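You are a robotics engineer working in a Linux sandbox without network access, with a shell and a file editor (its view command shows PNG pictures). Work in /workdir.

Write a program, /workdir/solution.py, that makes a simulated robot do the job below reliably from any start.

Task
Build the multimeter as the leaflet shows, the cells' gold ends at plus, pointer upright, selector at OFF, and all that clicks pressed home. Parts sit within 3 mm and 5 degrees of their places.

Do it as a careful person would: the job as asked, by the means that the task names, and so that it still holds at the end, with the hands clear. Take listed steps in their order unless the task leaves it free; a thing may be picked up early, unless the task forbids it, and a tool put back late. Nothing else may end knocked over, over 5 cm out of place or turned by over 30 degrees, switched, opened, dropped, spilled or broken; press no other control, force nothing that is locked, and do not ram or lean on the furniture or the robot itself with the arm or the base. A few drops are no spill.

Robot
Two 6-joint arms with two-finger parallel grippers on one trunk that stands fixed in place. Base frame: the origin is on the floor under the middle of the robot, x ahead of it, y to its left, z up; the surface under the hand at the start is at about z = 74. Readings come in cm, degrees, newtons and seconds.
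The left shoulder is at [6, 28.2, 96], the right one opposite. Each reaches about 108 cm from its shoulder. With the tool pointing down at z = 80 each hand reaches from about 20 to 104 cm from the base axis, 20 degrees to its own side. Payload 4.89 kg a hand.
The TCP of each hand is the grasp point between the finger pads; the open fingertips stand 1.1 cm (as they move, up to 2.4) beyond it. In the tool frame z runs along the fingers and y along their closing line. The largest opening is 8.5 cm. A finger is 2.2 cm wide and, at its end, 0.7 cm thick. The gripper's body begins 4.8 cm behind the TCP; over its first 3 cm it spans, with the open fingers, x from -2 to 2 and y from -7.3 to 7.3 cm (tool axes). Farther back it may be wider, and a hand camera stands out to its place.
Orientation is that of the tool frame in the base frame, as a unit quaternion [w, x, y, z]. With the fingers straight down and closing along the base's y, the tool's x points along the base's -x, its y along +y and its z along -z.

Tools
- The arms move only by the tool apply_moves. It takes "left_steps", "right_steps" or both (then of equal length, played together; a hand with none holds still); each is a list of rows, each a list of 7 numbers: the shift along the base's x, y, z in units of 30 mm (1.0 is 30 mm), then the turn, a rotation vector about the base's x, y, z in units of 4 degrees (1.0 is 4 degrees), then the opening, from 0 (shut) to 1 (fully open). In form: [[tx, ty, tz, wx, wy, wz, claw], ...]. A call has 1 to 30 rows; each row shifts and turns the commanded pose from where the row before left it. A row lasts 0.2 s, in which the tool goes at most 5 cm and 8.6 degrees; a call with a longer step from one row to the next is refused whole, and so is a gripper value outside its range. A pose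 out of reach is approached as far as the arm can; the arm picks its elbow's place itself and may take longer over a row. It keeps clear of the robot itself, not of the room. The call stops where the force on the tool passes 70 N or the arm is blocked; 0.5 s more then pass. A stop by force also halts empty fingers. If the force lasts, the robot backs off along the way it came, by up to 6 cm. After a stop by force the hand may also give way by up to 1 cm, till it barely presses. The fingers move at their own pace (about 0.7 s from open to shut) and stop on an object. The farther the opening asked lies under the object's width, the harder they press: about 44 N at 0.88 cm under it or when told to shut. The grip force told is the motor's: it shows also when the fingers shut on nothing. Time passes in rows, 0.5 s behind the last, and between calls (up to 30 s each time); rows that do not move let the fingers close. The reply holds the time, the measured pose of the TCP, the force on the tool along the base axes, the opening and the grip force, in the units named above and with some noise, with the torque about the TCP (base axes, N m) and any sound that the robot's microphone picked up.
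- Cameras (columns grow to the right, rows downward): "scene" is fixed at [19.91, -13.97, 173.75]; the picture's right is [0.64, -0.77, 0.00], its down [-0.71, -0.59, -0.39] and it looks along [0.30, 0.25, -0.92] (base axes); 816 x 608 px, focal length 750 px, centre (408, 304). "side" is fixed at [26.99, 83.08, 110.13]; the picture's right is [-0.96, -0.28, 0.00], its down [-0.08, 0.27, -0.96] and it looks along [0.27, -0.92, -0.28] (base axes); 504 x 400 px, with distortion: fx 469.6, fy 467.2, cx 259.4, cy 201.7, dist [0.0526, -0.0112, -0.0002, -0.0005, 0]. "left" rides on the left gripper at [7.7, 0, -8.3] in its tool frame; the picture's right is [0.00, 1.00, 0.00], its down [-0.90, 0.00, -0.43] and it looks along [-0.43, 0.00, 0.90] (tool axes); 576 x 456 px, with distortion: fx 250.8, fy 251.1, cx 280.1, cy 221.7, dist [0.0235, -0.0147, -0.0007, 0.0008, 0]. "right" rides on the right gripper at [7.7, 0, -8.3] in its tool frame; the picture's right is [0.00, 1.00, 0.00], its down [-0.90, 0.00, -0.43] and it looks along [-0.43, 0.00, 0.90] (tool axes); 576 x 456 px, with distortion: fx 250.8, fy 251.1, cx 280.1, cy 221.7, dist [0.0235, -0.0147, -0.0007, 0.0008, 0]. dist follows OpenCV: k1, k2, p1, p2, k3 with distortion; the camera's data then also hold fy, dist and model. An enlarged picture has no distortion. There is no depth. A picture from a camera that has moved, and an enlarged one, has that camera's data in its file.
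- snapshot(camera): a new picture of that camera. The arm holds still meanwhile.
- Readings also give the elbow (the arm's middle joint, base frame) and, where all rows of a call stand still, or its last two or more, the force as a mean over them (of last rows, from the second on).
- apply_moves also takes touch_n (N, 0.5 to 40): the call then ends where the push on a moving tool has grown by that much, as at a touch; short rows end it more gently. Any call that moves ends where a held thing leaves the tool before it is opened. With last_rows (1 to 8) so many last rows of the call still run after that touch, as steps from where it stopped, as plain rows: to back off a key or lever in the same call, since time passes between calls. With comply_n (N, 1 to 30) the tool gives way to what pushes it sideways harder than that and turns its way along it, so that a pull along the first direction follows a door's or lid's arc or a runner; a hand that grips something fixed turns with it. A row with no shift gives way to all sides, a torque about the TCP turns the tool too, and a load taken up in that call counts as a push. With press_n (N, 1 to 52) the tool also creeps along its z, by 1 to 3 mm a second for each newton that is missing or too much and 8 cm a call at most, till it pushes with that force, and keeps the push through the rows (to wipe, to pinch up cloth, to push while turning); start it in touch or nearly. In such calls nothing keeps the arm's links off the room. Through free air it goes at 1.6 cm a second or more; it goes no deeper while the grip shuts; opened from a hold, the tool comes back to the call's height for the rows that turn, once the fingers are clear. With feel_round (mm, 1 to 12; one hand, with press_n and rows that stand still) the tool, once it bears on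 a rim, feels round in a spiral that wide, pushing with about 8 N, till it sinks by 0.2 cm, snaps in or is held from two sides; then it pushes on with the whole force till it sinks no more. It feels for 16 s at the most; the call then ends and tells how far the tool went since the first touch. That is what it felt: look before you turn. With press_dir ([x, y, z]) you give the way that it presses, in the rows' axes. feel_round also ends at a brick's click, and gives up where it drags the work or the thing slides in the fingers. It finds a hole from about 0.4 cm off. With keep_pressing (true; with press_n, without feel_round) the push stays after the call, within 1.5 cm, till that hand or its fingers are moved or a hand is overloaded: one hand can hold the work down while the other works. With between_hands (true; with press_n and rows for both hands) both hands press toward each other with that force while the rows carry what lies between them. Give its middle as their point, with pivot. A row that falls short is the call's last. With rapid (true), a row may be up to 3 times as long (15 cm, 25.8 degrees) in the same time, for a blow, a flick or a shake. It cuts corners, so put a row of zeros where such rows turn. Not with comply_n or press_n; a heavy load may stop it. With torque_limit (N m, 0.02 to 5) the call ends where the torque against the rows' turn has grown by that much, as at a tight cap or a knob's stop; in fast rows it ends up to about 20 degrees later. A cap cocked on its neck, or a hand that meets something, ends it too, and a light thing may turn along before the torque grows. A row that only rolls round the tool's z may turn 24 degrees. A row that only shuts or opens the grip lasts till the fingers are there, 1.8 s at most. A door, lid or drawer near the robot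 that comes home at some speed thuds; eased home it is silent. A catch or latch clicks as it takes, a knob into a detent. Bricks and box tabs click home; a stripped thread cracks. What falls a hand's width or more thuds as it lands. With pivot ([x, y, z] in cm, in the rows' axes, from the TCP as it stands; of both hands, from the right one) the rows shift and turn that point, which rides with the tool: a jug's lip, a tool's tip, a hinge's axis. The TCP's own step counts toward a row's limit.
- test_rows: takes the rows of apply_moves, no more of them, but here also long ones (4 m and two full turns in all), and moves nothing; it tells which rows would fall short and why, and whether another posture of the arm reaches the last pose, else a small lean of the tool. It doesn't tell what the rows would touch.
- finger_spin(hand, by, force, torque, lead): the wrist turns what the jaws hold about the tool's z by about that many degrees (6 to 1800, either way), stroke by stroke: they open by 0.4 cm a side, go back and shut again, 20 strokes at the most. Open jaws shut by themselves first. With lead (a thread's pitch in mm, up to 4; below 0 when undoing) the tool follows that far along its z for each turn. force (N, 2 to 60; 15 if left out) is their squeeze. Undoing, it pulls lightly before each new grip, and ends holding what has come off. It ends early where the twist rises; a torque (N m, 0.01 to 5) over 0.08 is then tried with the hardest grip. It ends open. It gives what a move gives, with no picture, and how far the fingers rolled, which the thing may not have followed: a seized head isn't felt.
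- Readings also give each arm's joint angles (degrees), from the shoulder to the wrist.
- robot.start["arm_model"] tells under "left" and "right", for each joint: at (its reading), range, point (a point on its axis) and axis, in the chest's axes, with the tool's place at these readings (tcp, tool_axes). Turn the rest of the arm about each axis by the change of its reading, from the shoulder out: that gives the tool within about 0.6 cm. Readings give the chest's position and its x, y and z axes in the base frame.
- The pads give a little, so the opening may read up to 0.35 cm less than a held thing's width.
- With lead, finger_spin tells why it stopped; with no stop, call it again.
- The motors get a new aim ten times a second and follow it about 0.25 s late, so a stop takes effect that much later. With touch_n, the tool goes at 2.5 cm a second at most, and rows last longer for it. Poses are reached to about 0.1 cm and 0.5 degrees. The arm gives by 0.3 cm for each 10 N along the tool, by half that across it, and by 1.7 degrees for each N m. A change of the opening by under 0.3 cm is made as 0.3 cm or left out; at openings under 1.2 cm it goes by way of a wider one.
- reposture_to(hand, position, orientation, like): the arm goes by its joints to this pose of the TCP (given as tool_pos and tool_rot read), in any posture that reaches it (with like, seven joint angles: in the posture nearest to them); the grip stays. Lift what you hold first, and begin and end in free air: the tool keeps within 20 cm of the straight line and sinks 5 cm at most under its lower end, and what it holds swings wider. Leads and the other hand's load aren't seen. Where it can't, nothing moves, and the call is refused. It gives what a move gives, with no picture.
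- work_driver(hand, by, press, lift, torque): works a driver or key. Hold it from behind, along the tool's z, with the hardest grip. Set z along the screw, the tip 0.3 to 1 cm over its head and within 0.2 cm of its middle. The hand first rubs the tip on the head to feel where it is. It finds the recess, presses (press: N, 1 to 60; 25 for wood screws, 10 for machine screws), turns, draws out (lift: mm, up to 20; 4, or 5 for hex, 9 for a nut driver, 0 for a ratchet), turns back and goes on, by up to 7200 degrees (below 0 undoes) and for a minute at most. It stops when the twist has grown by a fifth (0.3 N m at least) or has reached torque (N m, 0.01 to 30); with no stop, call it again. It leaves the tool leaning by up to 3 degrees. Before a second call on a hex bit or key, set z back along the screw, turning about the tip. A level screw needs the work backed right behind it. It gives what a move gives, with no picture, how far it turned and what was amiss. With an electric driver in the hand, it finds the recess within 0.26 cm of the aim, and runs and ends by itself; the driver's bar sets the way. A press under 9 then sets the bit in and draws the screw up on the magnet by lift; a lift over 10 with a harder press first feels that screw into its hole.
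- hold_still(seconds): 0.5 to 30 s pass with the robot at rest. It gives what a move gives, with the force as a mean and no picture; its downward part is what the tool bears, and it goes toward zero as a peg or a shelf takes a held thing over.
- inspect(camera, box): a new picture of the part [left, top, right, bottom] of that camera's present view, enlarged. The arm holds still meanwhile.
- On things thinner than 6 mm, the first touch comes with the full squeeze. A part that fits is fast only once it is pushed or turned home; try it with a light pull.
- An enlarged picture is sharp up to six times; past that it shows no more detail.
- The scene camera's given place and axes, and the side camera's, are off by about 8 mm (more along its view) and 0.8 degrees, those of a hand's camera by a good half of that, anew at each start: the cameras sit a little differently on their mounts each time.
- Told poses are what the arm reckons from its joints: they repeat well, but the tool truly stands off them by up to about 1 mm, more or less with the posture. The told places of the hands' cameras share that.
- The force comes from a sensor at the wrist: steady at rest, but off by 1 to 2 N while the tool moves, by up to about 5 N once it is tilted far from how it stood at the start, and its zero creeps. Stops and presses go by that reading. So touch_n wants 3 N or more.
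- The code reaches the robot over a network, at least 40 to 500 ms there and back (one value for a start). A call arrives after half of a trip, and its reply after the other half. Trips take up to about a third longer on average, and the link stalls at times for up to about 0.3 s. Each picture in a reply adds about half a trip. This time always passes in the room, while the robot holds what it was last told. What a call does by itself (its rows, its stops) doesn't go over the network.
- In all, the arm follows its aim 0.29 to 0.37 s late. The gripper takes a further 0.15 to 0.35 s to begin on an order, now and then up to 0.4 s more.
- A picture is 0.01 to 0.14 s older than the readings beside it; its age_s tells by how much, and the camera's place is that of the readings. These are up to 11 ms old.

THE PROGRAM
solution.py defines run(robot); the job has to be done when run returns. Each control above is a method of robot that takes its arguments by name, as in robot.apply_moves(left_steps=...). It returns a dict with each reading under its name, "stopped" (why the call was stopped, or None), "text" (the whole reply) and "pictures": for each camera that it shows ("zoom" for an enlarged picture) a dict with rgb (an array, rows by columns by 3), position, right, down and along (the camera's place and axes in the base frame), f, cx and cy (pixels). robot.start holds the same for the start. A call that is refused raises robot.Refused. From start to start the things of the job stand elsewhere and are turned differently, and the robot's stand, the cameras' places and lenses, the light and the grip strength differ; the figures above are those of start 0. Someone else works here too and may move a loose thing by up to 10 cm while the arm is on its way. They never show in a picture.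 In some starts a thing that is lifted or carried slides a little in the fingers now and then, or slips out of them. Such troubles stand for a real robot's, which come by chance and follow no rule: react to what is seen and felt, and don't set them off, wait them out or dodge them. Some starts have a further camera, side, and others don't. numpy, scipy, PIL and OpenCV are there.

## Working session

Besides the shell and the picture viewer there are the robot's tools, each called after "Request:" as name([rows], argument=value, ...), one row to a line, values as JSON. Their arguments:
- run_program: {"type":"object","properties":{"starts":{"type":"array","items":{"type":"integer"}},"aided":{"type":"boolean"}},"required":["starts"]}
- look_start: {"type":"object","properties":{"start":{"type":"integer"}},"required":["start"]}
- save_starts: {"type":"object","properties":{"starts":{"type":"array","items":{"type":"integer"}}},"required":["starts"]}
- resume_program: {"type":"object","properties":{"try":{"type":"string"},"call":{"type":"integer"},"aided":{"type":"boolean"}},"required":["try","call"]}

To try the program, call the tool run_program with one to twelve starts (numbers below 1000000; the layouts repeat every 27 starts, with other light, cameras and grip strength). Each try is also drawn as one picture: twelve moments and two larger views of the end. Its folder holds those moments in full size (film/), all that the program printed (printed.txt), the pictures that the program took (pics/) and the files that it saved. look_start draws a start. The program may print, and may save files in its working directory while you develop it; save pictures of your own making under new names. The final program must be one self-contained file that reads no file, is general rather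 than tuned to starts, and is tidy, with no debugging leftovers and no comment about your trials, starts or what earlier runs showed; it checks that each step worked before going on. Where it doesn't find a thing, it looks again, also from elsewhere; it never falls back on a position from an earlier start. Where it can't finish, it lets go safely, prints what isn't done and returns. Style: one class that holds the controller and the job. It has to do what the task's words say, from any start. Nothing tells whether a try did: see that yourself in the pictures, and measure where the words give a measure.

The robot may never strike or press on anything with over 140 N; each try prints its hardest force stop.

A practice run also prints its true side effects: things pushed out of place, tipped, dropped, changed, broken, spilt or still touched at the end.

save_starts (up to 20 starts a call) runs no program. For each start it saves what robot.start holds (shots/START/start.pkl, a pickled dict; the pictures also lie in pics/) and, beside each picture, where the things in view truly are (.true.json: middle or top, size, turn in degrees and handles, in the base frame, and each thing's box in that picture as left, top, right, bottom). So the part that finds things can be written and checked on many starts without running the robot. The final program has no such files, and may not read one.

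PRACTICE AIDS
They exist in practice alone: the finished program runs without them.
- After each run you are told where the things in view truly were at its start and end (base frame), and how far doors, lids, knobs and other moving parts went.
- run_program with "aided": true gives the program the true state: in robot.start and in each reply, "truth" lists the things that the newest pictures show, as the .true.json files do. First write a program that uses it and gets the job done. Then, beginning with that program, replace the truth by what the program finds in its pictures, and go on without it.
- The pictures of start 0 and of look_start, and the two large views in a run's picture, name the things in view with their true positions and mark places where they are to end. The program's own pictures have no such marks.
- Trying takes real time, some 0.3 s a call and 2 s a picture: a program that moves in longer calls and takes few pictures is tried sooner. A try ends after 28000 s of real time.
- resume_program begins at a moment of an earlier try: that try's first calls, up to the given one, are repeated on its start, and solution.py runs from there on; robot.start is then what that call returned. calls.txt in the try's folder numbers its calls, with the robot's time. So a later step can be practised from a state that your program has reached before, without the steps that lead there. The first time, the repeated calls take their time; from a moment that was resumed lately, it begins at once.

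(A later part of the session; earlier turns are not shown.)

View /workdir/start0/pics/000_scene.png

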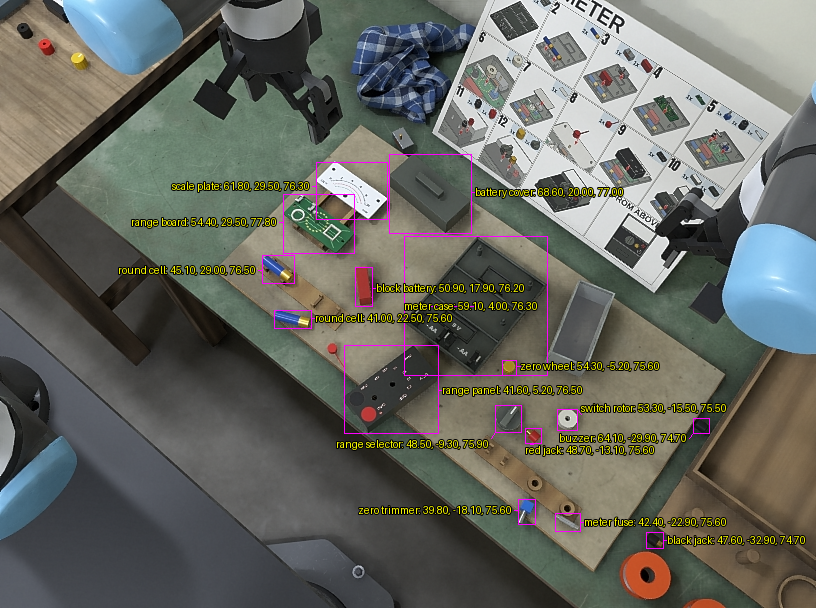

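```bash
cd /workdir; sed -n 92,122p runs/019_start4/log.txt | cut -c1-230; echo ...; sed -n 244,480p runs/019_start4/log.txt | cut -c1-215 | grep -v "fit pick\|close "
```

```text
#164 ===== battery t 390.6 cpu 91
#169   close battery moved [ 0.05  0.01 -0.  ] tilt 0 merit 0.96 match 0.97  
#169   truth battery err [-0.   -0.08  0.02] tilt 0 vs 0 in case [-13.23  -3.89   1.32]
#169   plan S0.1 left lean 0/0 gap 1.05/0.45 w4.80 tip [ 0.   -0.    1.05]
#171   fit pick [[-0.06 -0.02  0.04] [0.2 0.1 0.1] m0.97 n114]
#171   fit pick [[-0.06 -0.03  0.04] [-0.5  0.  -0.1] m0.99 n263]
#173     {'touch_n': 5} l [45.14, 12.04, 78.02] F[-0.1, -0.3, 0.0] w6.05/0.1 
#174      l [45.13, 12.04, 78.02] F[-0.2, 0.1, 0.2] w4.85/17.0 
#177     {'touch_n': 5} l [44.6, -1.05, 79.57] F[0.0, 0.2, -0.8] w4.85/16.9 
#180   fit sight [[0.02 0.05 0.04] [-0.1 -0.   0. ] m0.77 n984] [[ 0.03  0.02 -0.04] [ 0.  -0.3 -0. ] m0.87 n203] off seat [-0.06 -0.06  1.12] [-0.1 -0.2 -0.2]
#183   fit sight [[-0.02  0.02  0.04] [-0. -0. -0.] m0.77 n962] [[-0.02 -0.02 -0.  ] [-0.1 -0.1 -0.1] m0.88 n203] off seat [0.01 0.   0.91] [ 0.2  0.1 -0.3]
#185     {'touch_n': 5} l [44.68, -1.17, 78.94] F[-0.5, 0.3, -0.3] w4.85/17.3 ['stopped in row 7 (left hand): TOUCH']
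#186     {'touch_n': 5} l [44.66, -1.17, 78.94] F[-0.5, 0.5, -0.4] w4.85/17.2 ['stopped in row 5 (left hand): TOUCH']
#187     {'press_n': 10} l [44.64, -1.19, 78.47] F[-0.7, 0.8, 2.4] w4.85/17.3 
#187   push battery held 10 0.48 -> 0.01 
#188      l [44.62, -1.19, 78.34] F[0.1, -0.3, -0.2] w5.15/0.0 
#191   fit sight [[ 0.02 -0.    0.07] [-0.  -0.   0.1] m0.73 n1013] [[0.02 0.08 0.03] [2.4 0.2 0.3] m0.96 n148] off seat [0.03 0.05 0.01] [2.5 0.2 0.4]
#192      l [44.6, -1.16, 81.75] F[0.2, -0.3, -0.8] w0.0/41.5 
#194     {'touch_n': 5} l [44.66, -1.13, 80.32] F[0.5, -0.5, 0.1] w0.0/41.5 ['stopped in row 12 (left hand): TOUCH']
#195     {'touch_n': 5} l [44.67, -1.13, 80.33] F[0.2, -0.6, 0.5] w0.0/41.0 ['stopped in row 5 (left hand): TOUCH']
#196     {'press_n': 14} l [44.67, -1.15, 80.3] F[-2.6, 2.1, 14.6] w0.0/42.0 
#196   push battery tips 14 -0.03 -> -0.06 
#197     {'press_n': 26} l [44.69, -1.16, 80.3] F[-4.4, 3.6, 24.5] w0.0/41.8 
#197   push battery tips 26 -0.06 -> -0.06 
#198     {'press_n': 38} l [44.7, -1.17, 80.29] F[-5.1, 3.3, 35.8] w0.0/41.7 
#198   push battery tips 38 -0.06 -> -0.07 
#199     {'press_n': 50} l [44.73, -1.2, 80.27] F[-8.3, 5.8, 50.6] w0.0/41.7 
#199   push battery tips 50 -0.07 -> -0.09 
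#201      l [44.74, -1.21, 80.29] F[0.4, -0.1, -0.2] w4.95/0.0 
#203   fit sight [[ 0.04 -0.04  0.02] [ 0.  -0.  -0.1] m0.74 n763] [[ 0.21 -0.08  0.08] [-2.3 -2.7 -0. ] m0.94 n136] off seat [0.2  0.01 0.15] [ 0.2 -2.5  0.5]
#203   truth battery err [-0.09 -0.14  0.19] tilt 3 vs 0 in case [ 0.01 -4.41  1.66]
...
#377 ===== rotor t 865.2 cpu 157
#382   truth rotor err [-0.04 -0.02  0.02] tilt 0 vs 0 in case [25.67  7.39  0.51]
#382   plan S0.0 right lean 0/0 gap 0.30/0.33 w2.46 tip [ 0.   -0.    0.31]
#386     {'touch_n': 5} r [56.82, -27.0, 77.64] F[-1.0, 0.4, 0.8] w3.65/0.0 
#387      r [56.82, -27.0, 77.65] F[-1.1, 0.5, 0.8] w2.45/17.4 
#390     {'touch_n': 5} r [49.27, -0.92, 82.84] F[-0.7, -0.1, 0.6] w2.45/17.8 
#393   fit sight [[-0.16 -0.07 -0.02] [0. 0. 0.] m0.92 n1667] [[-0.09 -0.04 -0.01] [-0.1 -0.6  0. ] m0.82 n150] off seat [0.07 0.02 3.71] [-0.4 -0.7 -0. ]
#395     {'touch_n': 5} r [49.19, -0.89, 79.15] F[-0.8, 0.2, 3.3] w2.45/17.4 
#396      r [49.18, -0.9, 79.04] F[-0.8, 0.4, 1.2] w2.88/0.1 
#399   fit sight [[-0.01  0.   -0.03] [0. 0. 0.] m0.90 n1940] [[ 0.   -0.01 -0.01] [ 0.2 -0.1 -0. ] m0.91 n162] off seat [ 0.01 -0.04  0.  ] [0.1 0.  0. ]
#400      r [49.22, -0.85, 81.74] F[-0.7, 0.3, 0.2] w1.27/0.0 
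#402     {'touch_n': 5} r [49.16, -0.8, 79.98] F[-0.5, 0.0, 1.3] w1.27/0.0 ['stopped in row 11 (right hand): TOUCH']
#403     {'touch_n': 5} r [49.17, -0.8, 79.98] F[-0.6, 0.0, 1.6] w1.27/0.1 ['stopped in row 5 (right hand): TOUCH']
#404     {'press_n': 14} r [49.18, -0.79, 79.97] F[-3.0, -2.0, 13.3] w1.27/0.1 
#404   push rotor tips 14 -0.01 -> -0.02 
#405     {'press_n': 26} r [49.2, -0.78, 79.96] F[-4.1, -2.6, 27.1] w1.27/0.9 
#405   push rotor tips 26 -0.02 -> -0.03 
#406     {'press_n': 38} r [49.22, -0.77, 79.97] F[-5.9, -4.1, 36.5] w1.32/2.4 
#406   push rotor tips 38 -0.03 -> -0.02 
#407     {'press_n': 50} r [49.27, -0.75, 79.96] F[-8.3, -5.8, 48.8] w1.35/4.8 
#407   push rotor tips 50 -0.02 -> -0.03 
#409      r [49.3, -0.77, 80.0] F[0.0, 0.1, 0.9] w4.95/0.0 
#411   fit sight [[-0.08  0.05 -0.04] [ 0.  -0.1 -0.1] m0.91 n1931] [[-0.09  0.07 -0.  ] [-0.1 -0.1 -0. ] m0.88 n157] off seat [-0.   -0.02  0.  ] [-0.1  0.  -0. ]
#411   truth rotor err [-0.11  0.07 -0.01] tilt 0 vs 0 in case [-0.23  0.09  2.11]
#411 ===== scale t 941.1 cpu 163
#416   truth scale err [-0.   -0.07  0.04] tilt 0 vs 0 in case [-25.52   2.75   1.44]
#416   plan S0.1 left lean 0/0 gap 0.60/0.30 w4.40 tip [-0.   -0.   -0.24]
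#420     {'touch_n': 5} l [51.8, 24.39, 78.22] F[-0.1, -0.1, 0.3] w5.65/0.0 
#421      l [51.8, 24.39, 78.22] F[0.1, -0.2, 0.2] w4.4/20.3 
#424     {'touch_n': 5} l [54.8, -0.98, 80.52] F[0.3, -0.3, 0.0] w4.4/20.0 
#427   fit sight [[0.17 0.07 0.08] [-0. -0.  0.] m0.83 n2191] [[-0.01  0.02 -0.04] [0.3 0.3 0.2] m0.97 n436] off seat [-0.2  -0.08  1.3 ] [-0.2  0.4  0.3]
#430   fit sight [[0.01 0.01 0.07] [-0. -0.  0.] m0.81 n2179] [[ 0.02 -0.01  0.03] [ 0.2 -0.1  0. ] m0.98 n430] off seat [-0.06  0.04  1.29] [ 0.3  0.1 -0.2]
#433   fit sight [[ 0.02 -0.01  0.08] [-0. -0. -0.] m0.82 n2134] [[ 0.01 -0.01 -0.02] [ 0.1  0.1 -0. ] m0.98 n421] off seat [ 0.02 -0.02  1.17] [0.3 0.1 0.3]
#435     {'touch_n': 5} l [54.94, -1.23, 79.15] F[0.0, 0.0, 1.6] w4.4/20.2 
#436      l [54.92, -1.23, 79.05] F[0.1, -0.2, 0.2] w4.75/0.1 
#439   fit sight [[-0.02  0.01  0.09] [-0.  0. -0.] m0.83 n2256] [[-0.01 -0.03 -0.04] [ 4.  -0.1 -0. ] m0.99 n426] off seat [ 0.04 -0.   -0.04] [ 4.1  0.2 -0.2]
#440      l [54.91, -1.24, 81.31] F[0.2, 0.0, -0.6] w0.0/37.4 
#442     {'touch_n': 5} l [55.67, -1.14, 79.76] F[0.2, -0.3, 0.1] w0.0/42.0 ['stopped in row 11 (left hand): TOUCH']
#443     {'touch_n': 5} l [55.6, -1.19, 79.75] F[0.3, -0.4, 0.9] w0.0/41.7 ['stopped in row 5 (left hand): TOUCH']
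#444     {'press_n': 14} l [55.61, -1.2, 79.74] F[-2.9, 2.1, 13.5] w0.0/42.5 
#444   push scale tips 14 -0.08 -> -0.09 
#445     {'press_n': 26} l [55.64, -1.2, 79.73] F[-3.6, 1.2, 24.0] w0.0/41.2 
#445   push scale tips 26 -0.09 -> -0.10 
#446     {'press_n': 38} l [55.66, -1.22, 79.72] F[-7.2, 3.8, 39.5] w0.0/41.5 
#446   push scale tips 38 -0.10 -> -0.11 
#447     {'press_n': 50} l [55.69, -1.24, 79.71] F[-9.0, 5.3, 48.6] w0.0/41.2 
#447   push scale tips 50 -0.11 -> -0.12 
#449      l [55.76, -1.23, 79.66] F[0.7, -0.6, -1.1] w5.0/0.1 
#451   fit sight [[ 0.06 -0.16  0.03] [-0. -0. -0.] m0.37 n2166] [[ 0.01 -0.63 -0.05] [-0.  -0.5  0.1] m0.41 n401] off seat [-0.   -0.47 -0.03] [ 4.  -0.3  0. ]
#451   truth scale err [ 0.47 -0.14  0.05] tilt 4 vs 4 in case [-0.15  4.66  2.25]
#451 ===== pointer t 1022.9 cpu 173
#456   plan S0.3 left lean 0/0 gap 0.31/0.32 w1.30 tip [ 0.05 -0.09  0.31]
#460     {'touch_n': 5} l [30.0, 13.58, 77.69] F[0.0, -0.4, -0.2] w2.45/0.1 
#461      l [30.02, 13.58, 77.59] F[0.2, -0.5, -0.1] w1.27/19.6 
#464     {'touch_n': 5} l [53.2, -1.33, 81.27] F[0.0, -0.5, -0.2] w1.27/19.0 
#467   fit sight [[-0.09  0.01  0.  ] [ 0.  -0.   0.1] m0.41 n907] [[ 0.09 -0.15  0.06] [-0.3 -0.2  0.1] m0.96 n90] off seat [ 0.2  -0.18  1.34] [-0.4 -0.3  0. ]
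#470   fit sight [[-0. -0.  0.] [ 0.  0. -0.] m0.41 n860] [[-0.03 -0.02  0.01] [-0.2 -0.2  0.1] m0.97 n93] off seat [ 0.06 -0.01  0.93] [-0.2 -0.2  0.2]
#472     {'touch_n': 5} l [53.31, -1.1, 80.16] F[0.0, -0.5, 0.2] w1.27/19.3 ['stopped in row 10 (left hand): TOUCH']
#473     {'touch_n': 5} l [53.35, -1.12, 79.97] F[-2.0, 2.1, 0.9] w1.27/19.4 ['stopped in row 5 (left hand): TOUCH']
#474     {'touch_n': 5} l [53.35, -1.13, 79.97] F[-2.4, 2.3, 1.0] w1.27/19.4 ['stopped in row 3 (left hand): TOUCH']
#475     {'press_n': 10} l [53.36, -1.15, 79.92] F[-4.6, 3.7, 9.4] w1.27/20.2 
#475   push pointer held 10 0.03 -> -0.02 
#476      l [53.36, -1.14, 79.92] F[0.2, -0.6, 0.2] w1.68/0.0 
#479   fit sight [[0.02 0.07 0.03] [-0.   0.  -0.1] m0.42 n937] [[-0.08  0.09 -0.01] [3.4 0.8 0.3] m0.95 n168] off seat [-0.13  0.02 -0.06] [3.6 0.9 0.4]
#480      l [53.38, -1.22, 81.98] F[0.0, -0.6, -1.1] w0.0/42.0 
#482     {'touch_n': 5} l [53.45, -1.23, 80.58] F[0.1, -0.7, 0.8] w0.0/41.6 ['stopped in row 12 (left hand): TOUCH']
#483     {'touch_n': 5} l [53.44, -1.21, 80.58] F[0.3, -0.3, 0.5] w0.0/41.4 ['stopped in row 5 (left hand): TOUCH']
#484     {'press_n': 14} l [53.45, -1.22, 80.53] F[-3.0, 2.1, 14.1] w0.0/41.8 
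#484   push pointer tips 14 -0.10 -> -0.15 
#485     {'press_n': 26} l [53.46, -1.22, 80.48] F[-6.1, 4.7, 27.5] w0.0/41.6 
#485   push pointer tips 26 -0.15 -> -0.20 
#486     {'press_n': 38} l [53.47, -1.24, 80.47] F[-4.7, 4.9, 38.0] w0.0/42.3 
#486   push pointer tips 38 -0.20 -> -0.21 
#487     {'press_n': 50} l [53.49, -1.27, 80.46] F[-6.9, 6.4, 49.5] w0.0/41.8 
#487   push pointer tips 50 -0.21 -> -0.22 
#489      l [53.45, -1.25, 80.53] F[0.2, -0.5, -0.4] w5.0/0.0 
#491   fit sight [[ 0.36  0.15 -0.02] [-0.  -0.  -0.2] m0.50 n1014] [[ 0.01  0.06 -0.08] [ 0.2  0.3 -0.4] m0.83 n111] off seat [-0.48 -0.08 -0.08] [3.8 1.2 0.1]
#491 ===== panel t 1108.9 cpu 179
#496   truth panel err [-0.02 -0.05  0.03] tilt 0 vs 0 in case [14.44 -1.3   1.6 ]
#496   plan S0.2 right lean 0/0 gap 1.94/0.21 w5.20 tip [-1.8   0.    2.68]
#500     {'touch_n': 5} r [48.1, -14.2, 79.7] F[-0.8, 0.1, 0.9] w6.45/0.1 
#501      r [48.12, -14.21, 79.73] F[-0.6, -0.1, 1.3] w5.2/19.9 
#504     {'touch_n': 5} r [49.38, 0.26, 84.78] F[-0.1, 0.3, 1.1] w5.2/19.8 
#507   fit sight [[-0.32 -0.49 -0.02] [ 0. -0. -0.] m0.37 n1953] [[-0.07 -0.04 -0.05] [ 0.4 -0.5  0. ] m0.95 n500] off seat [0.29 0.47 4.68] [ 0.4 -0.7  0.1]
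#510   fit sight [[ 0.01 -0.67 -0.  ] [ 0. -0.  0.] m0.73 n1941] [[ 0.03 -0.03  0.  ] [ 0.1 -0.   0.2] m0.95 n500] off seat [-0.    0.69  4.38] [0.1 0.5 0.2]
#513   fit sight [[-0.    0.04  0.03] [ 0.  0. -0.] m0.75 n1896] [[ 0.03  0.05 -0.  ] [ 0.1  0.2 -0. ] m0.92 n495] off seat [ 0.08 -0.01  4.37] [ 0.2 -0.   0.2]
#516   fit sight [[ 0.01 -0.02  0.02] [0. 0. 0.] m0.75 n1892] [[-0.03 -0.    0.01] [ 0.3 -0.1 -0. ] m0.95 n494] off seat [-0.09  0.02  4.44] [ 0.3 -0.2  0.2]
#519   fit sight [[-0.    0.    0.03] [ 0.  0. -0.] m0.73 n1891] [[ 0.02 -0.01  0.  ] [-0.2 -0.1 -0. ] m0.93 n499] off seat [0.03 0.   4.34] [-0.5 -0.1 -0.3]
#521     {'touch_n': 5} r [48.3, 0.55, 80.62] F[-0.7, 0.2, 1.7] w5.2/20.1 ['stopped in row 16 (right hand): TOUCH']
#522     {'touch_n': 5} r [48.33, 0.53, 80.28] F[-1.9, -0.1, 5.9] w5.2/19.8 
#523      r [48.31, 0.54, 80.28] F[-1.2, -0.3, 1.3] w5.65/0.0 
#526   fit sight [[-0.03 -0.04  0.01] [0. 0. 0.] m0.66 n1807] [[-0.02 -0.02 -0.02] [ 0.1  0.1 -0.1] m0.87 n367] off seat [-0.    0.04  0.1 ] [ 0.2 -0.1  0. ]
#527      r [48.29, 0.49, 82.23] F[-0.8, -0.3, -0.3] w2.05/0.1 
#529     {'touch_n': 5} r [48.19, -1.18, 80.99] F[-0.5, 0.5, 1.9] w2.05/0.0 ['stopped in row 12 (right hand): TOUCH']
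#530     {'touch_n': 5} r [48.2, -1.17, 80.99] F[-0.5, 0.5, 1.5] w2.05/0.0 ['stopped in row 6 (right hand): TOUCH']
#531     {'press_n': 14} r [48.22, -1.15, 80.96] F[-1.2, 0.3, 14.6] w2.05/0.4 
#531   push panel tips 14 0.07 -> 0.04 
#532     {'press_n': 26} r [48.21, -1.14, 80.95] F[-5.2, -2.3, 26.9] w1.85/6.8 
#532   push panel tips 26 0.04 -> 0.03 
#533     {'press_n': 38} r [48.21, -1.17, 80.85] F[-6.8, -4.8, 36.6] w1.8/6.4 ['heard: snap']
#533   push panel tips 38 0.03 -> -0.07 CLICK
#534      r [48.25, -1.15, 80.85] F[-1.7, -0.3, 3.7] w2.0/0.1 ['stopped in row 3 (right hand): the held thing left the tool']
#534   TROUBLE panel stopped in row 3 (right hand): the held thing left the tool; the commanded pose is now the measured one ['press_home', 'press_home', 'follow']
#535 ===== panel t 1197.2 cpu 190
#540   truth panel err [-0.1   0.02  0.04] tilt 0 vs 0 in case [0.08 0.2  1.97]
#541      r [55.93, -1.22, 88.71] F[-0.1, -0.4, 1.3] w1.95/0.1 
#543     {'touch_n': 5} r [48.26, -1.22, 80.86] F[-0.5, -0.1, 1.5] w1.95/0.1 ['stopped in row 12 (right hand): TOUCH']
#544     {'touch_n': 5} r [48.26, -1.22, 80.86] F[-0.5, -0.2, 2.0] w1.95/0.1 ['stopped in row 5 (right hand): TOUCH']
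#545     {'press_n': 14} r [48.27, -1.22, 80.85] F[-3.1, -2.1, 13.5] w1.95/0.1 
#545   push panel tips 14 -0.06 -> -0.07 CLICK
#547      r [48.17, -1.27, 81.7] F[-0.7, 0.1, 0.4] w4.95/0.0 
#549   fit sight [[0.11 0.05 0.  ] [ 0. -0.  0.] m0.65 n1101] [[ 0.01 -0.05  0.03] [-0.1  0.6 -0.1] m0.90 n260] off seat [-0.04 -0.    0.05] [ 0.1  0.6 -0. ]
#549   truth panel err [-0.15 -0.11  0.07] tilt 1 vs 0 in case [-0.13  0.15  1.98]
#549 ===== window t 1226.2 cpu 192
#553   plan S0.2 right lean 0/0 gap 3.45/0.25 w5.20 tip [-0.    0.    3.44]
#557     {'touch_n': 5} r [57.51, -16.0, 80.51] F[-0.8, -0.5, 1.3] w6.45/0.0 
#558      r [57.5, -16.0, 80.52] F[-0.7, -0.5, 1.9] w5.25/15.8 
#561     {'touch_n': 5} r [53.8, -1.32, 84.89] F[-0.2, 0.5, 0.6] w5.25/15.8 
#564   fit sight [[-0.15 -0.    0.01] [-0. -0.  0.] m0.73 n1139] [[-0.05 -0.05 -0.05] [ 0.1 -0.3 -0.4] m0.95 n443] off seat [ 0.12 -0.08  3.95] [-0.1 -0.3 -0.6]
#567   fit sight [[-0.   -0.03  0.01] [-0.  -0.1  0.1] m0.75 n1104] [[ 0.02 -0.04  0.02] [ 0.2 -0.1  0.1] m0.97 n446] off seat [0.04 0.05 3.64] [ 0.5 -0.  -0.2]
#570   fit sight [[ 0.02  0.03 -0.  ] [-0.  -0.  -0.1] m0.75 n1112] [[-0.02  0.04 -0.01] [-0.   0.  -0.1] m0.98 n444] off seat [-0.05 -0.08  3.53] [-0.2  0.  -0.1]
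#573   fit sight [[-0.03 -0.01  0.03] [-0. -0. -0.] m0.77 n1106] [[ 0.02 -0.02  0.02] [-0.1  0.2 -0. ] m0.96 n443] off seat [-0.04  0.05  3.62] [-0.3  0.1 -0.1]
#576   fit sight [[ 0.01 -0.01 -0.01] [-0.  -0.   0.1] m0.75 n1107] [[-0.01 -0.02 -0.03] [ 0.2 -0.3  0. ] m0.97 n439] off seat [0.04 0.04 3.61] [ 0.5 -0.1  0.4]
#578     {'touch_n': 5} r [54.02, -1.26, 81.69] F[0.9, -0.2, 1.1] w5.25/16.1 ['stopped in row 12 (right hand): TOUCH']
#579     {'touch_n': 5} r [54.01, -1.28, 81.53] F[2.1, 0.1, 1.3] w5.25/16.5 ['stopped in row 7 (right hand): TOUCH']
#580     {'touch_n': 5} r [54.0, -1.28, 81.55] F[0.1, 0.4, 1.7] w5.25/16.6 ['stopped in row 6 (right hand): TOUCH']
#581     {'press_n': 10} r [53.97, -1.27, 81.52] F[0.3, -1.8, 9.7] w5.25/16.1 
#581   push window held 10 0.62 -> 0.59 
#584   fit sight [[ 0.01 -0.1  -0.  ] [-0.  -0.1  0.1] m0.75 n1099] [[0.06 0.06 0.  ] [ 0.3 -0.4  0. ] m0.96 n449] off seat [0.05 0.05 3.43] [-0.6 -0.2 -0.1]
#587   fit sight [[-0.03  0.01  0.01] [-0.  -0.  -0.1] m0.75 n1109] [[-0.05 -0.03  0.01] [-0.2  0.2  0.1] m0.94 n443] off seat [-0.03  0.04  3.61] [-0.  -0.2 -0.1]
#589     {'touch_n': 5} r [53.85, -1.26, 82.37] F[0.5, 0.0, 0.8] w5.25/16.1 ['stopped in row 7 (right hand): TOUCH']
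#590     {'touch_n': 5} r [53.89, -1.31, 82.38] F[2.6, -0.4, 1.7] w5.25/15.7 ['stopped in row 3 (right hand): TOUCH']
#591     {'press_n': 10, 'feel_round': 2} r [54.09, -1.32, 81.54] F[-3.9, 2.2, 8.0] w5.28/17.4 ['the right tool went since the first touch: [0.15, -0.03, -0.73]', 'heard: pop']
#591   push window held 10 1.44 -> 0.60 
#594   fit sight [[0.06 0.02 0.02] [-0. -0.  0.] m0.74 n1104] [[0.14 0.2  0.27] [ 3.1 -2.   0.1] m0.94 n448] off seat [0.21 0.56 3.74] [ 2.5 -1.6 -0.6]
#597   fit sight [[0.01 0.01 0.  ] [-0. -0. -0.] m0.72 n1128] [[0.01 0.01 0.02] [-0.2  0.1 -0. ] m0.97 n456] off seat [0.03 0.03 3.62] [ 0.1  0.2 -0.2]
#599     {'touch_n': 5} r [53.98, -1.27, 82.55] F[-1.3, -0.4, 0.6] w5.28/17.0 ['stopped in row 7 (right hand): TOUCH']
#600     {'touch_n': 5} r [53.91, -1.33, 81.65] F[-0.5, 0.1, 2.2] w5.28/17.0 ['stopped in row 6 (right hand): TOUCH']
#601     {'touch_n': 5} r [53.91, -1.31, 81.66] F[-0.1, 0.2, 1.8] w5.28/16.3 ['stopped in row 6 (right hand): TOUCH']
#602     {'press_n': 10, 'feel_round': 3} r [53.92, -1.33, 80.74] F[-1.0, -0.4, 2.6] w5.25/16.5 ['the right tool went since the first touch: [0.01, -0.01, -0.89]', 'stopped in row 5 (right hand): it sank and bears a
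#602   push window held 10 1.02 -> 0.10 
#603      r [53.92, -1.33, 80.74] F[-1.0, -0.4, 1.3] w5.55/0.1 
#606   fit sight [[-0.   -0.03  0.02] [-0.  -0.   0.1] m0.76 n872] [[ 0.05 -0.    0.02] [ 0.1 -0.3 -0. ] m0.98 n341] off seat [0.07 0.06 0.11] [ 0.2 -0.3  0.1]
#607      r [54.11, -1.34, 83.53] F[-0.8, 0.1, 0.4] w4.25/0.1 
#609     {'touch_n': 5} r [53.71, -1.23, 81.99] F[-1.0, -0.3, 2.4] w4.28/0.2 ['stopped in row 12 (right hand): TOUCH']
#610     {'touch_n': 5} r [53.72, -1.24, 82.0] F[-1.0, -0.6, 2.2] w4.28/0.3 ['stopped in row 5 (right hand): TOUCH']
#611     {'press_n': 14} r [53.76, -1.21, 81.94] F[-2.1, -0.7, 13.1] w4.33/3.3 
#611   push window tips 14 0.11 -> 0.05 
#612     {'press_n': 26} r [53.79, -1.16, 81.89] F[-2.8, -1.7, 25.3] w4.35/5.3 
#612   push window tips 26 0.05 -> -0.00 
#613     {'press_n': 38} r [53.77, -1.18, 81.8] F[-6.3, -4.0, 37.5] w4.25/10.5 ['heard: snap']
#613   push window tips 38 -0.00 -> -0.09 CLICK
#614      r [53.63, -1.24, 81.85] F[-0.6, 0.2, 2.1] w4.33/0.3 ['heard: pop', 'stopped in row 3 (right hand): the held thing left the tool']
#614   TROUBLE window stopped in row 3 (right hand): the held thing left the tool; the commanded pose is now the measured one ['press_home', 'press_home', 'follow']
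#615      r [53.66, -1.21, 85.83] F[-1.0, -0.5, 0.1] w4.33/0.2 ['heard: snap']
#615 ===== window t 1359.8 cpu 211
#621      r [61.38, -1.33, 89.34] F[-0.9, -0.8, 0.4] w4.33/0.1 
#623     {'touch_n': 5} r [53.69, -1.18, 81.86] F[-0.6, -0.1, 2.5] w4.33/0.0 ['stopped in row 12 (right hand): TOUCH']
#624     {'touch_n': 5} r [53.69, -1.18, 81.86] F[-1.0, 0.2, 2.8] w4.33/0.1 ['stopped in row 5 (right hand): TOUCH']
#625     {'press_n': 14} r [53.72, -1.18, 81.82] F[-3.2, -1.6, 13.4] w4.35/2.6 
#625   push window tips 14 -0.03 -> -0.07 CLICK
#627      r [53.63, -1.24, 82.72] F[-0.8, -0.6, 0.0] w5.0/0.0 
#629   fit sight [[0.11 0.04 0.01] [0.  0.  0.1] m0.76 n543] [[ 0.07 -0.03 -0.01] [ 0.4  0.1 -0.1] m0.96 n231] off seat [0.02 0.08 0.02] [ 0.1 -0.  -0.2]
#629 ===== cover t 1388.3 cpu 212
#634   truth cover err [-0.07 -0.08  0.07] tilt 0 vs 0 in case [-16.29  10.62   2.07]
#634   plan S0.2 left lean 0/0 gap 3.27/0.66 w1.20 tip [0.   0.   3.26]
#638     {'touch_n': 5} l [58.7, 14.89, 80.66] F[-0.4, -0.2, 0.4] w2.4/0.1 
#639      l [58.7, 14.9, 80.65] F[-0.1, -0.4, 0.2] w1.2/16.3 
#642     {'touch_n': 5} l [42.61, -1.39, 84.87] F[0.0, -0.4, -0.1] w1.2/16.3 
#645   fit sight [[0.   0.1  0.05] [-0.  -0.  -0.2] m0.68 n972] [[ 0.01 -0.    0.  ] [-0.2  0.1  0.1] m0.97 n371] off seat [-0.01 -0.09  3.83] [0.4 0.2 0.2]
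#648   fit sight [[-0.   -0.01  0.02] [-0. -0.  0.] m0.71 n942] [[ 0.02 -0.   -0.04] [ 0.3  0.  -0.1] m0.93 n371] off seat [0.03 0.02 3.61] [ 0.1 -0.1  0.1]
#650     {'touch_n': 5} l [42.73, -1.38, 81.16] F[-0.4, -0.6, 0.6] w1.2/16.1 ['stopped in row 18 (left hand): TOUCH']
#651     {'touch_n': 5} l [42.73, -1.4, 81.15] F[-1.1, -0.9, 4.1] w1.2/16.3 
#652      l [42.72, -1.38, 81.15] F[-0.6, -0.5, -0.4] w1.65/0.0 
#655   fit sight [[-0.    0.01  0.05] [-0.   0.   0.1] m0.75 n787] [[-0.01  0.05  0.01] [ 0.8 -0.1  0.1] m0.90 n291] off seat [ 0.03 -0.01  0.06] [ 0.5 -0.3 -0.2]
#656      l [42.73, -1.4, 83.7] F[-0.1, -0.2, -0.5] w0.0/38.8 
#658     {'touch_n': 5} l [42.77, -1.37, 82.13] F[-0.2, -0.5, 0.8] w0.0/41.8 ['stopped in row 10 (left hand): TOUCH']
#659     {'touch_n': 5} l [42.74, -1.36, 82.13] F[-0.3, -0.9, 0.7] w0.0/38.8 ['stopped in row 5 (left hand): TOUCH']
#660     {'press_n': 14} l [42.78, -1.38, 82.1] F[-1.1, 3.1, 12.9] w0.0/41.7 
#660   push cover tips 14 0.09 -> 0.06 
#661     {'press_n': 26} l [42.75, -1.32, 81.99] F[-4.7, 3.0, 25.0] w0.0/41.8 ['heard: snap']
#661   push cover tips 26 0.06 -> -0.05 CLICK
#663      l [42.73, -1.4, 82.43] F[-0.1, -0.3, -0.5] w5.05/0.2 
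#665   fit sight [[0.03 0.01 0.05] [-0.  0.  0.] m0.77 n716] [[ 0.02  0.01 -0.1 ] [-0.   0.   0.2] m0.95 n348] off seat [ 0.02 -0.01 -0.04] [ 0.5 -0.2 -0.1]
#665   truth cover err [ 0.02 -0.13 -0.02] tilt 0 vs 0 in case [-0.11 -5.6   2.52]
#665 ===== red_jack t 1464.7 cpu 221
#670   truth red_jack err [-0.02 -0.03  0.01] tilt 90 vs 90 in case [ 29.34 -13.88   0.62]
#670   plan S2.9 left lean 20/70 gap 0.13/0.19 w1.40 tip [ 0.17 -0.    1.61]
#676     {'touch_n': 5} l [34.11, -29.42, 77.82] F[-0.9, -0.4, 0.3] w2.65/0.0 
#677      l [34.07, -29.46, 77.83] F[-0.7, -0.7, 0.2] w1.35/15.6 
#680     {'touch_n': 5} l [48.62, -7.81, 81.6] F[3.1, -0.8, 0.8] w1.35/19.6 
#683   fit sight [[-0.1  -0.03  0.01] [-0.  0.  0.] m0.71 n401] [[-0.08  0.04  0.01] [-0.6  0.  -0. ] m0.95 n110] off seat [0.05 0.1  1.34] [-0.3 -0.2  0. ]
#686   fit sight [[0.03 0.01 0.01] [-0.  0.  0.] m0.75 n408] [[ 0.01 -0.01 -0.  ] [-0.5 -0.1 -0. ] m0.96 n111] off seat [ 0.01 -0.07  0.99] [-0.7 -0.4  0. ]
#688     {'touch_n': 5} l [48.53, -7.79, 80.41] F[2.7, -1.0, 1.0] w1.35/19.5 
#689      l [48.52, -7.79, 80.43] F[2.9, -0.9, 0.9] w1.75/0.0 
#692   fit sight [[0.   0.   0.01] [-0.  0.  0.] m0.77 n373] [[ 0.03 -0.04 -0.02] [-0.5 -0.8  0. ] m0.91 n128] off seat [ 0.01 -0.01  0.16] [-0.5 -0.5  0. ]
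#693      l [48.5, -7.76, 82.43] F[2.8, -0.7, 0.3] w0.0/41.5 
#695     {'touch_n': 5} l [49.61, -5.91, 82.24] F[-0.2, -0.3, 0.6] w0.0/41.4 ['stopped in row 9 (left hand): TOUCH']
#696     {'touch_n': 5} l [49.68, -5.94, 82.25] F[0.3, -0.7, 0.8] w0.0/42.2 ['stopped in row 6 (left hand): TOUCH']
#697     {'press_n': 14} l [49.69, -5.95, 82.21] F[-0.7, -0.1, 13.2] w0.0/41.9 
#697   push red_jack tips 14 0.15 -> 0.11 
#698     {'press_n': 26} l [49.66, -5.97, 82.08] F[-3.0, 1.9, 24.7] w0.0/41.6 ['heard: snap']
#698   push red_jack tips 26 0.11 -> -0.02 CLICK
#700      l [49.58, -5.87, 82.48] F[-0.1, -0.6, -0.5] w4.95/0.1 
#702   fit sight [[0.12 0.06 0.07] [-0.  -0.  -0.2] m0.77 n501] [[ 0.06  0.06 -0.15] [ 0.5  2.9 -0. ] m0.93 n109] off seat [-0.06  0.01 -0.05] [0.  2.4 0. ]
#702   truth red_jack err [-0.02 -0.11 -0.02] tilt 2 vs 0 in case [4.47 1.33 3.81]
#702 ===== black_jack t 1547.2 cpu 229
#707   truth black_jack err [-0.03 -0.02  0.02] tilt 90 vs 90 in case [29.92 12.83  0.61]
#707   plan S2.5 right lean 50/40 gap 0.21/0.16 w1.40 tip [ 0.35 -0.    1.24]
#708      r [61.43, -31.62, 87.47] F[-3.7, -1.3, 1.4] w2.55/0.0 ['the right forearm leant on something, up to 69 N', 'hardest press of base, trunk or arm so far: 61 N', 'stops so far: 1', 'stopped in row 20 (right h
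#708   TROUBLE black_jack stopped in row 20 (right hand): the arm was blocked (forearm on something outside); the commanded pose is now the measured one ['pick', 'travel', 'follow']
#708 ===== black_jack t 1572.0 cpu 231
#709      r [68.97, -43.32, 87.28] F[-0.1, -0.5, 1.0] w8.53/0.1 ['hardest press of base, trunk or arm so far: 61 N', 'stops so far: 1']
```

```bash
cd /workdir; grep -n "pop\|thud\|crack" runs/01[6-9]*/log.txt | cut -c1-220; cat > solution.py <<'E'
import numpy as np
from scipy.spatial.transform import Rotation as R
np.set_printoptions(precision=2, suppress=True, linewidth=200)
def run(robot):
    cmd=np.array(robot.start['right_tool_pos'],float); Rc=R.from_quat(np.roll(robot.start['right_tool_rot'],-1))
    def mv(d,n=1,w=(0,0,0),show=True,extra=0,**k):
        nonlocal cmd,Rc
        d=np.array(d,float); z=robot.apply_moves(right_steps=[[*(d/3/n),*(np.array(w)/4/n),0.5]]*n+[[0]*6+[0.5]]*extra,**k); cmd=cmd+d; Rc=R.from_rotvec(np.radians(w))*Rc
        e=np.array(z['right_tool_pos'])-cmd; r=np.degrees((R.from_quat(np.roll(z['right_tool_rot'],-1))*Rc.inv()).as_rotvec())
        print(d,w if any(w) else '',n,extra or '',k or '','err',e,r,z['stopped'] or ''); return z
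    mv(np.array([52,-1,92])-cmd,10)
    for _ in range(2): mv((0,0,0))
    for _ in range(5): mv((0.04,0,0))
    for _ in range(5): mv((-0.04,0,0))
    for _ in range(4): mv((0,0.04,0))
    for _ in range(4): mv((0,-0.04,0))
    for _ in range(2): mv((0,0,0),w=(0.3,0,0))
    for _ in range(2): mv((0,0,0),w=(-0.3,0,0))
    mv((0,0,-3),6,touch_n=5); mv((0,0,-0.5),5,touch_n=5); mv((0,0,-0.5),5,touch_n=5); mv((0,0,0),3); mv((0,0,4),8); mv((0,0,-4),8); mv((0,0,0),5)
    for _ in range(4): mv((0.04,0,0),extra=3)
    z=robot.test_rows(right_steps=[[0,1,0,0,0,0,.5]]*25); print({k:v for k,v in z.items() if k not in('truth','pictures')})
    z=robot.test_rows(right_steps=[[0,-1,0,0,0,0,.5]]*2); print({k:v for k,v in z.items() if k not in('truth','pictures')})
    z=robot.test_rows(right_steps=[[0,0,5,0,0,0,.5],[30,0,0,0,0,0,.5]]); print({k:v for k,v in z.items() if k not in('truth','pictures')})
E
```

```text
runs/018_start3/log.txt:48:#67       ('l', [21.37, 19.55, 86.55], 'F', [-0.4, -0.5, -1.5], 'w', 1.0, 0.1) ['heard: thud', 'stopped in row 4 (left hand): the held thing left the tool']
runs/019_start4/log.txt:392:#591     {'press_n': 10, 'feel_round': 2} r [54.09, -1.32, 81.54] F[-3.9, 2.2, 8.0] w5.28/17.4 ['the right tool went since the first touch: [0.15, -0.03, -0.73]', 'heard: pop']
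runs/019_start4/log.txt:412:#614      r [53.63, -1.24, 81.85] F[-0.6, 0.2, 2.1] w4.33/0.3 ['heard: pop', 'stopped in row 3 (right hand): the held thing left the tool']
```

Request:
run_program(starts=[4], aided=true)

```text
start 4: the program ran to its end; ended at 49 s after 39 calls; force stops 0; side effects: none; picture: runs/020_start4/film.png
truly, at the start (base frame, cm): meter case middle [49.1, -1.0, 76.3], turned -90.0 degrees; block battery middle [45.1, 12.1, 76.2], turned 87.0 degrees; switch rotor middle [56.8, -26.9, 75.5], turned -10.0 degrees; scale plate middle [51.8, 24.5, 76.3], turned -90.0 degrees; round cell middle [30.3, 17.7, 75.6], turned 157.0 degrees; round cell middle [31.4, 15.4, 75.8], turned -2.0 degrees; battery cover middle [58.6, 15.0, 77.0], turned -95.0 degrees; range board middle [44.4, 24.5, 77.8], turned -90.0 degrees; meter fuse middle [31.0, 2.6, 75.2], turned 96.0 degrees; buzzer middle [45.2, -25.4, 75.6], turned 69.0 degrees; zero trimmer middle [27.9, -29.4, 74.7], turned 136.0 degrees; range panel middle [48.1, -16.0, 76.5], turned -93.0 degrees; range selector middle [51.8, -26.8, 75.9], turned -156.0 degrees; zero wheel middle [31.0, -5.3, 75.6], turned 129.0 degrees; red jack middle [34.6, -30.8, 75.6], turned -159.0 degrees; black jack middle [61.3, -31.3, 75.6], turned 179.0 degrees
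truly, at the end (base frame, cm): meter case middle [49.1, -1.0, 76.3], turned -90.0 degrees; block battery middle [45.1, 12.1, 76.2], turned 87.0 degrees; switch rotor middle [56.8, -26.9, 75.5], turned -10.0 degrees; scale plate middle [51.8, 24.5, 76.3], turned -90.0 degrees; round cell middle [30.3, 17.7, 75.6], turned 157.0 degrees; round cell middle [31.4, 15.4, 75.8], turned -2.0 degrees; battery cover middle [58.6, 15.0, 77.0], turned -95.0 degrees; range board middle [44.4, 24.5, 77.8], turned -90.0 degrees; meter fuse middle [31.0, 2.6, 75.2], turned 96.0 degrees; buzzer middle [45.2, -25.4, 75.6], turned 69.0 degrees; zero trimmer middle [27.9, -29.4, 74.7], turned 136.0 degrees; range panel middle [48.1, -16.0, 76.5], turned -93.0 degrees; range selector middle [51.8, -26.8, 75.9], turned -156.0 degrees; zero wheel middle [31.0, -5.3, 75.6], turned 129.0 degrees; red jack middle [34.6, -30.8, 75.6], turned -159.0 degrees; black jack middle [61.3, -31.3, 75.6], turned 179.0 degrees
.07 -0.01 -0.02] [ 0.   -0.11  0.  ] 
[0.   0.04 0.  ]  1   err [-0.07 -0.05 -0.02] [ 0.   -0.11  0.  ] 
[0.   0.04 0.  ]  1   err [-0.05  0.06 -0.02] [ 0.   -0.11  0.  ] 
[0.   0.04 0.  ]  1   err [-0.05  0.02 -0.02] [ 0.   -0.11  0.  ] 
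[ 0.   -0.04  0.  ]  1   err [-0.05  0.06 -0.02] [ 0.   -0.11  0.  ] 
[ 0.   -0.04  0.  ]  1   err [-0.05  0.1  -0.02] [ 0.   -0.11  0.  ] 
[ 0.   -0.04  0.  ]  1   err [-0.04 -0.02 -0.03] [ 0.   -0.11  0.  ] 
[ 0.   -0.04  0.  ]  1   err [-0.05  0.02 -0.03] [ 0.   -0.11  0.  ] 
[0. 0. 0.] (0.3, 0, 0) 1   err [-0.05  0.02 -0.03] [-0.3  -0.11 -0.  ] 
[0. 0. 0.] (0.3, 0, 0) 1   err [-0.05  0.01 -0.03] [ 0.09 -0.11 -0.  ] 
[0. 0. 0.] (-0.3, 0, 0) 1   err [-0.05  0.01 -0.02] [ 0.39 -0.11 -0.  ] 
[0. 0. 0.] (-0.3, 0, 0) 1   err [-0.06  0.02 -0.02] [-0.   -0.11  0.  ] 
[ 0.  0. -3.]  6  {'touch_n': 5} err [-0.06  0.02 -0.02] [-0.   -0.11  0.  ] 
[ 0.   0.  -0.5]  5  {'touch_n': 5} err [-0.07  0.06  0.01] [-0.   -0.11  0.  ] 
[ 0.   0.  -0.5]  5  {'touch_n': 5} err [-0.07  0.04 -0.03] [-0.   -0.11  0.  ] 
[0. 0. 0.]  3   err [-0.06  0.04 -0.02] [-0.   -0.11  0.  ] 
[0. 0. 4.]  8   err [-0.1   0.05 -0.01] [-0.   -0.11  0.  ] 
[ 0.  0. -4.]  8   err [-0.07  0.06 -0.05] [-0.   -0.11  0.  ] 
[0. 0. 0.]  5   err [-0.07  0.06 -0.03] [-0.   -0.11  0.  ] 
[0.04 0.   0.  ]  1 3  err [-0.05 -0.02 -0.01] [-0.   -0.11  0.  ] 
[0.04 0.   0.  ]  1 3  err [-0.02  0.04 -0.03] [-0.   -0.11  0.  ] 
[0.04 0.   0.  ]  1 3  err [-0.06  0.04 -0.03] [-0.   -0.11  0.  ] 
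[0.04 0.   0.  ]  1 3  err [-0.1   0.04 -0.03] [-0.   -0.11  0.  ] 
{'stopped': None, 'text': 'right hand would fall short: row 10, 11, 12, 13, 14, 15, 16, 17, 18, 19, 20, 21, 22, 23, 24, 25 (row 10: the arm would meet the other arm; short by 0.5 cm and 0.0 degrees; no clear posture reaches the last pose from here)', 'right hand would fall short': 'row 10, 11, 12, 13, 14, 15, 16, 17, 18, 19, 20, 21, 22, 23, 24, 25 (row 10: the arm would meet the other arm; short by 0.5 cm and 0.0 degrees; no clear posture reaches the last pose from here)'}
{'stopped': None, 'text': 'every row is in reach', 'every row is in reach': ''}
{'stopped': None, 'text': 'right hand would fall short: row 2 (row 2: joint 3 at its end (1 is at the shoulder); short by 59.8 cm and 0.0 degrees; no clear posture reaches the last pose from here)', 'right hand would fall short': 'row 2 (row 2: joint 3 at its end (1 is at the shoulder); short by 59.8 cm and 0.0 degrees; no clear posture reaches the last pose from here)'}
```

```bash
cd /workdir; head -20 runs/020_start4/printed.txt
```

```text
[-12.66  25.98  -9.67]  10   err [-0.1   0.06  0.01] [-0.11 -0.11  0.  ] 
[0. 0. 0.]  1   err [-0.07  0.04 -0.01] [ 0.   -0.11  0.  ] 
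[0. 0. 0.]  1   err [-0.07  0.04 -0.01] [ 0.   -0.11  0.  ] 
[0.04 0.   0.  ]  1   err [-0.11  0.04 -0.01] [ 0.   -0.11  0.  ] 
[0.04 0.   0.  ]  1   err [ 0.    0.01 -0.02] [ 0.   -0.11  0.  ] 
[0.04 0.   0.  ]  1   err [-0.04  0.01 -0.02] [ 0.   -0.11  0.  ] 
[0.04 0.   0.  ]  1   err [-0.08  0.01 -0.02] [ 0.   -0.11  0.  ] 
[0.04 0.   0.  ]  1   err [-0.12  0.01 -0.02] [ 0.   -0.11  0.  ] 
[-0.04  0.    0.  ]  1   err [-0.08  0.01 -0.02] [ 0.   -0.11  0.  ] 
[-0.04  0.    0.  ]  1   err [-0.04  0.01 -0.02] [ 0.   -0.11  0.  ] 
[-0.04  0.    0.  ]  1   err [ 0.    0.01 -0.02] [ 0.   -0.11  0.  ] 
[-0.04  0.    0.  ]  1   err [-0.1   0.03 -0.02] [ 0.   -0.11  0.  ] 
[-0.04  0.    0.  ]  1   err [-0.07  0.03 -0.02] [ 0.   -0.11  0.  ] 
[0.   0.04 0.  ]  1   err [-0.07 -0.01 -0.02] [ 0.   -0.11  0.  ] 
[0.   0.04 0.  ]  1   err [-0.07 -0.05 -0.02] [ 0.   -0.11  0.  ] 
[0.   0.04 0.  ]  1   err [-0.05  0.06 -0.02] [ 0.   -0.11  0.  ] 
[0.   0.04 0.  ]  1   err [-0.05  0.02 -0.02] [ 0.   -0.11  0.  ] 
[ 0.   -0.04  0.  ]  1   err [-0.05  0.06 -0.02] [ 0.   -0.11  0.  ] 
[ 0.   -0.04  0.  ]  1   err [-0.05  0.1  -0.02] [ 0.   -0.11  0.  ] 
[ 0.   -0.04  0.  ]  1   err [-0.04 -0.02 -0.03] [ 0.   -0.11  0.  ] 
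```

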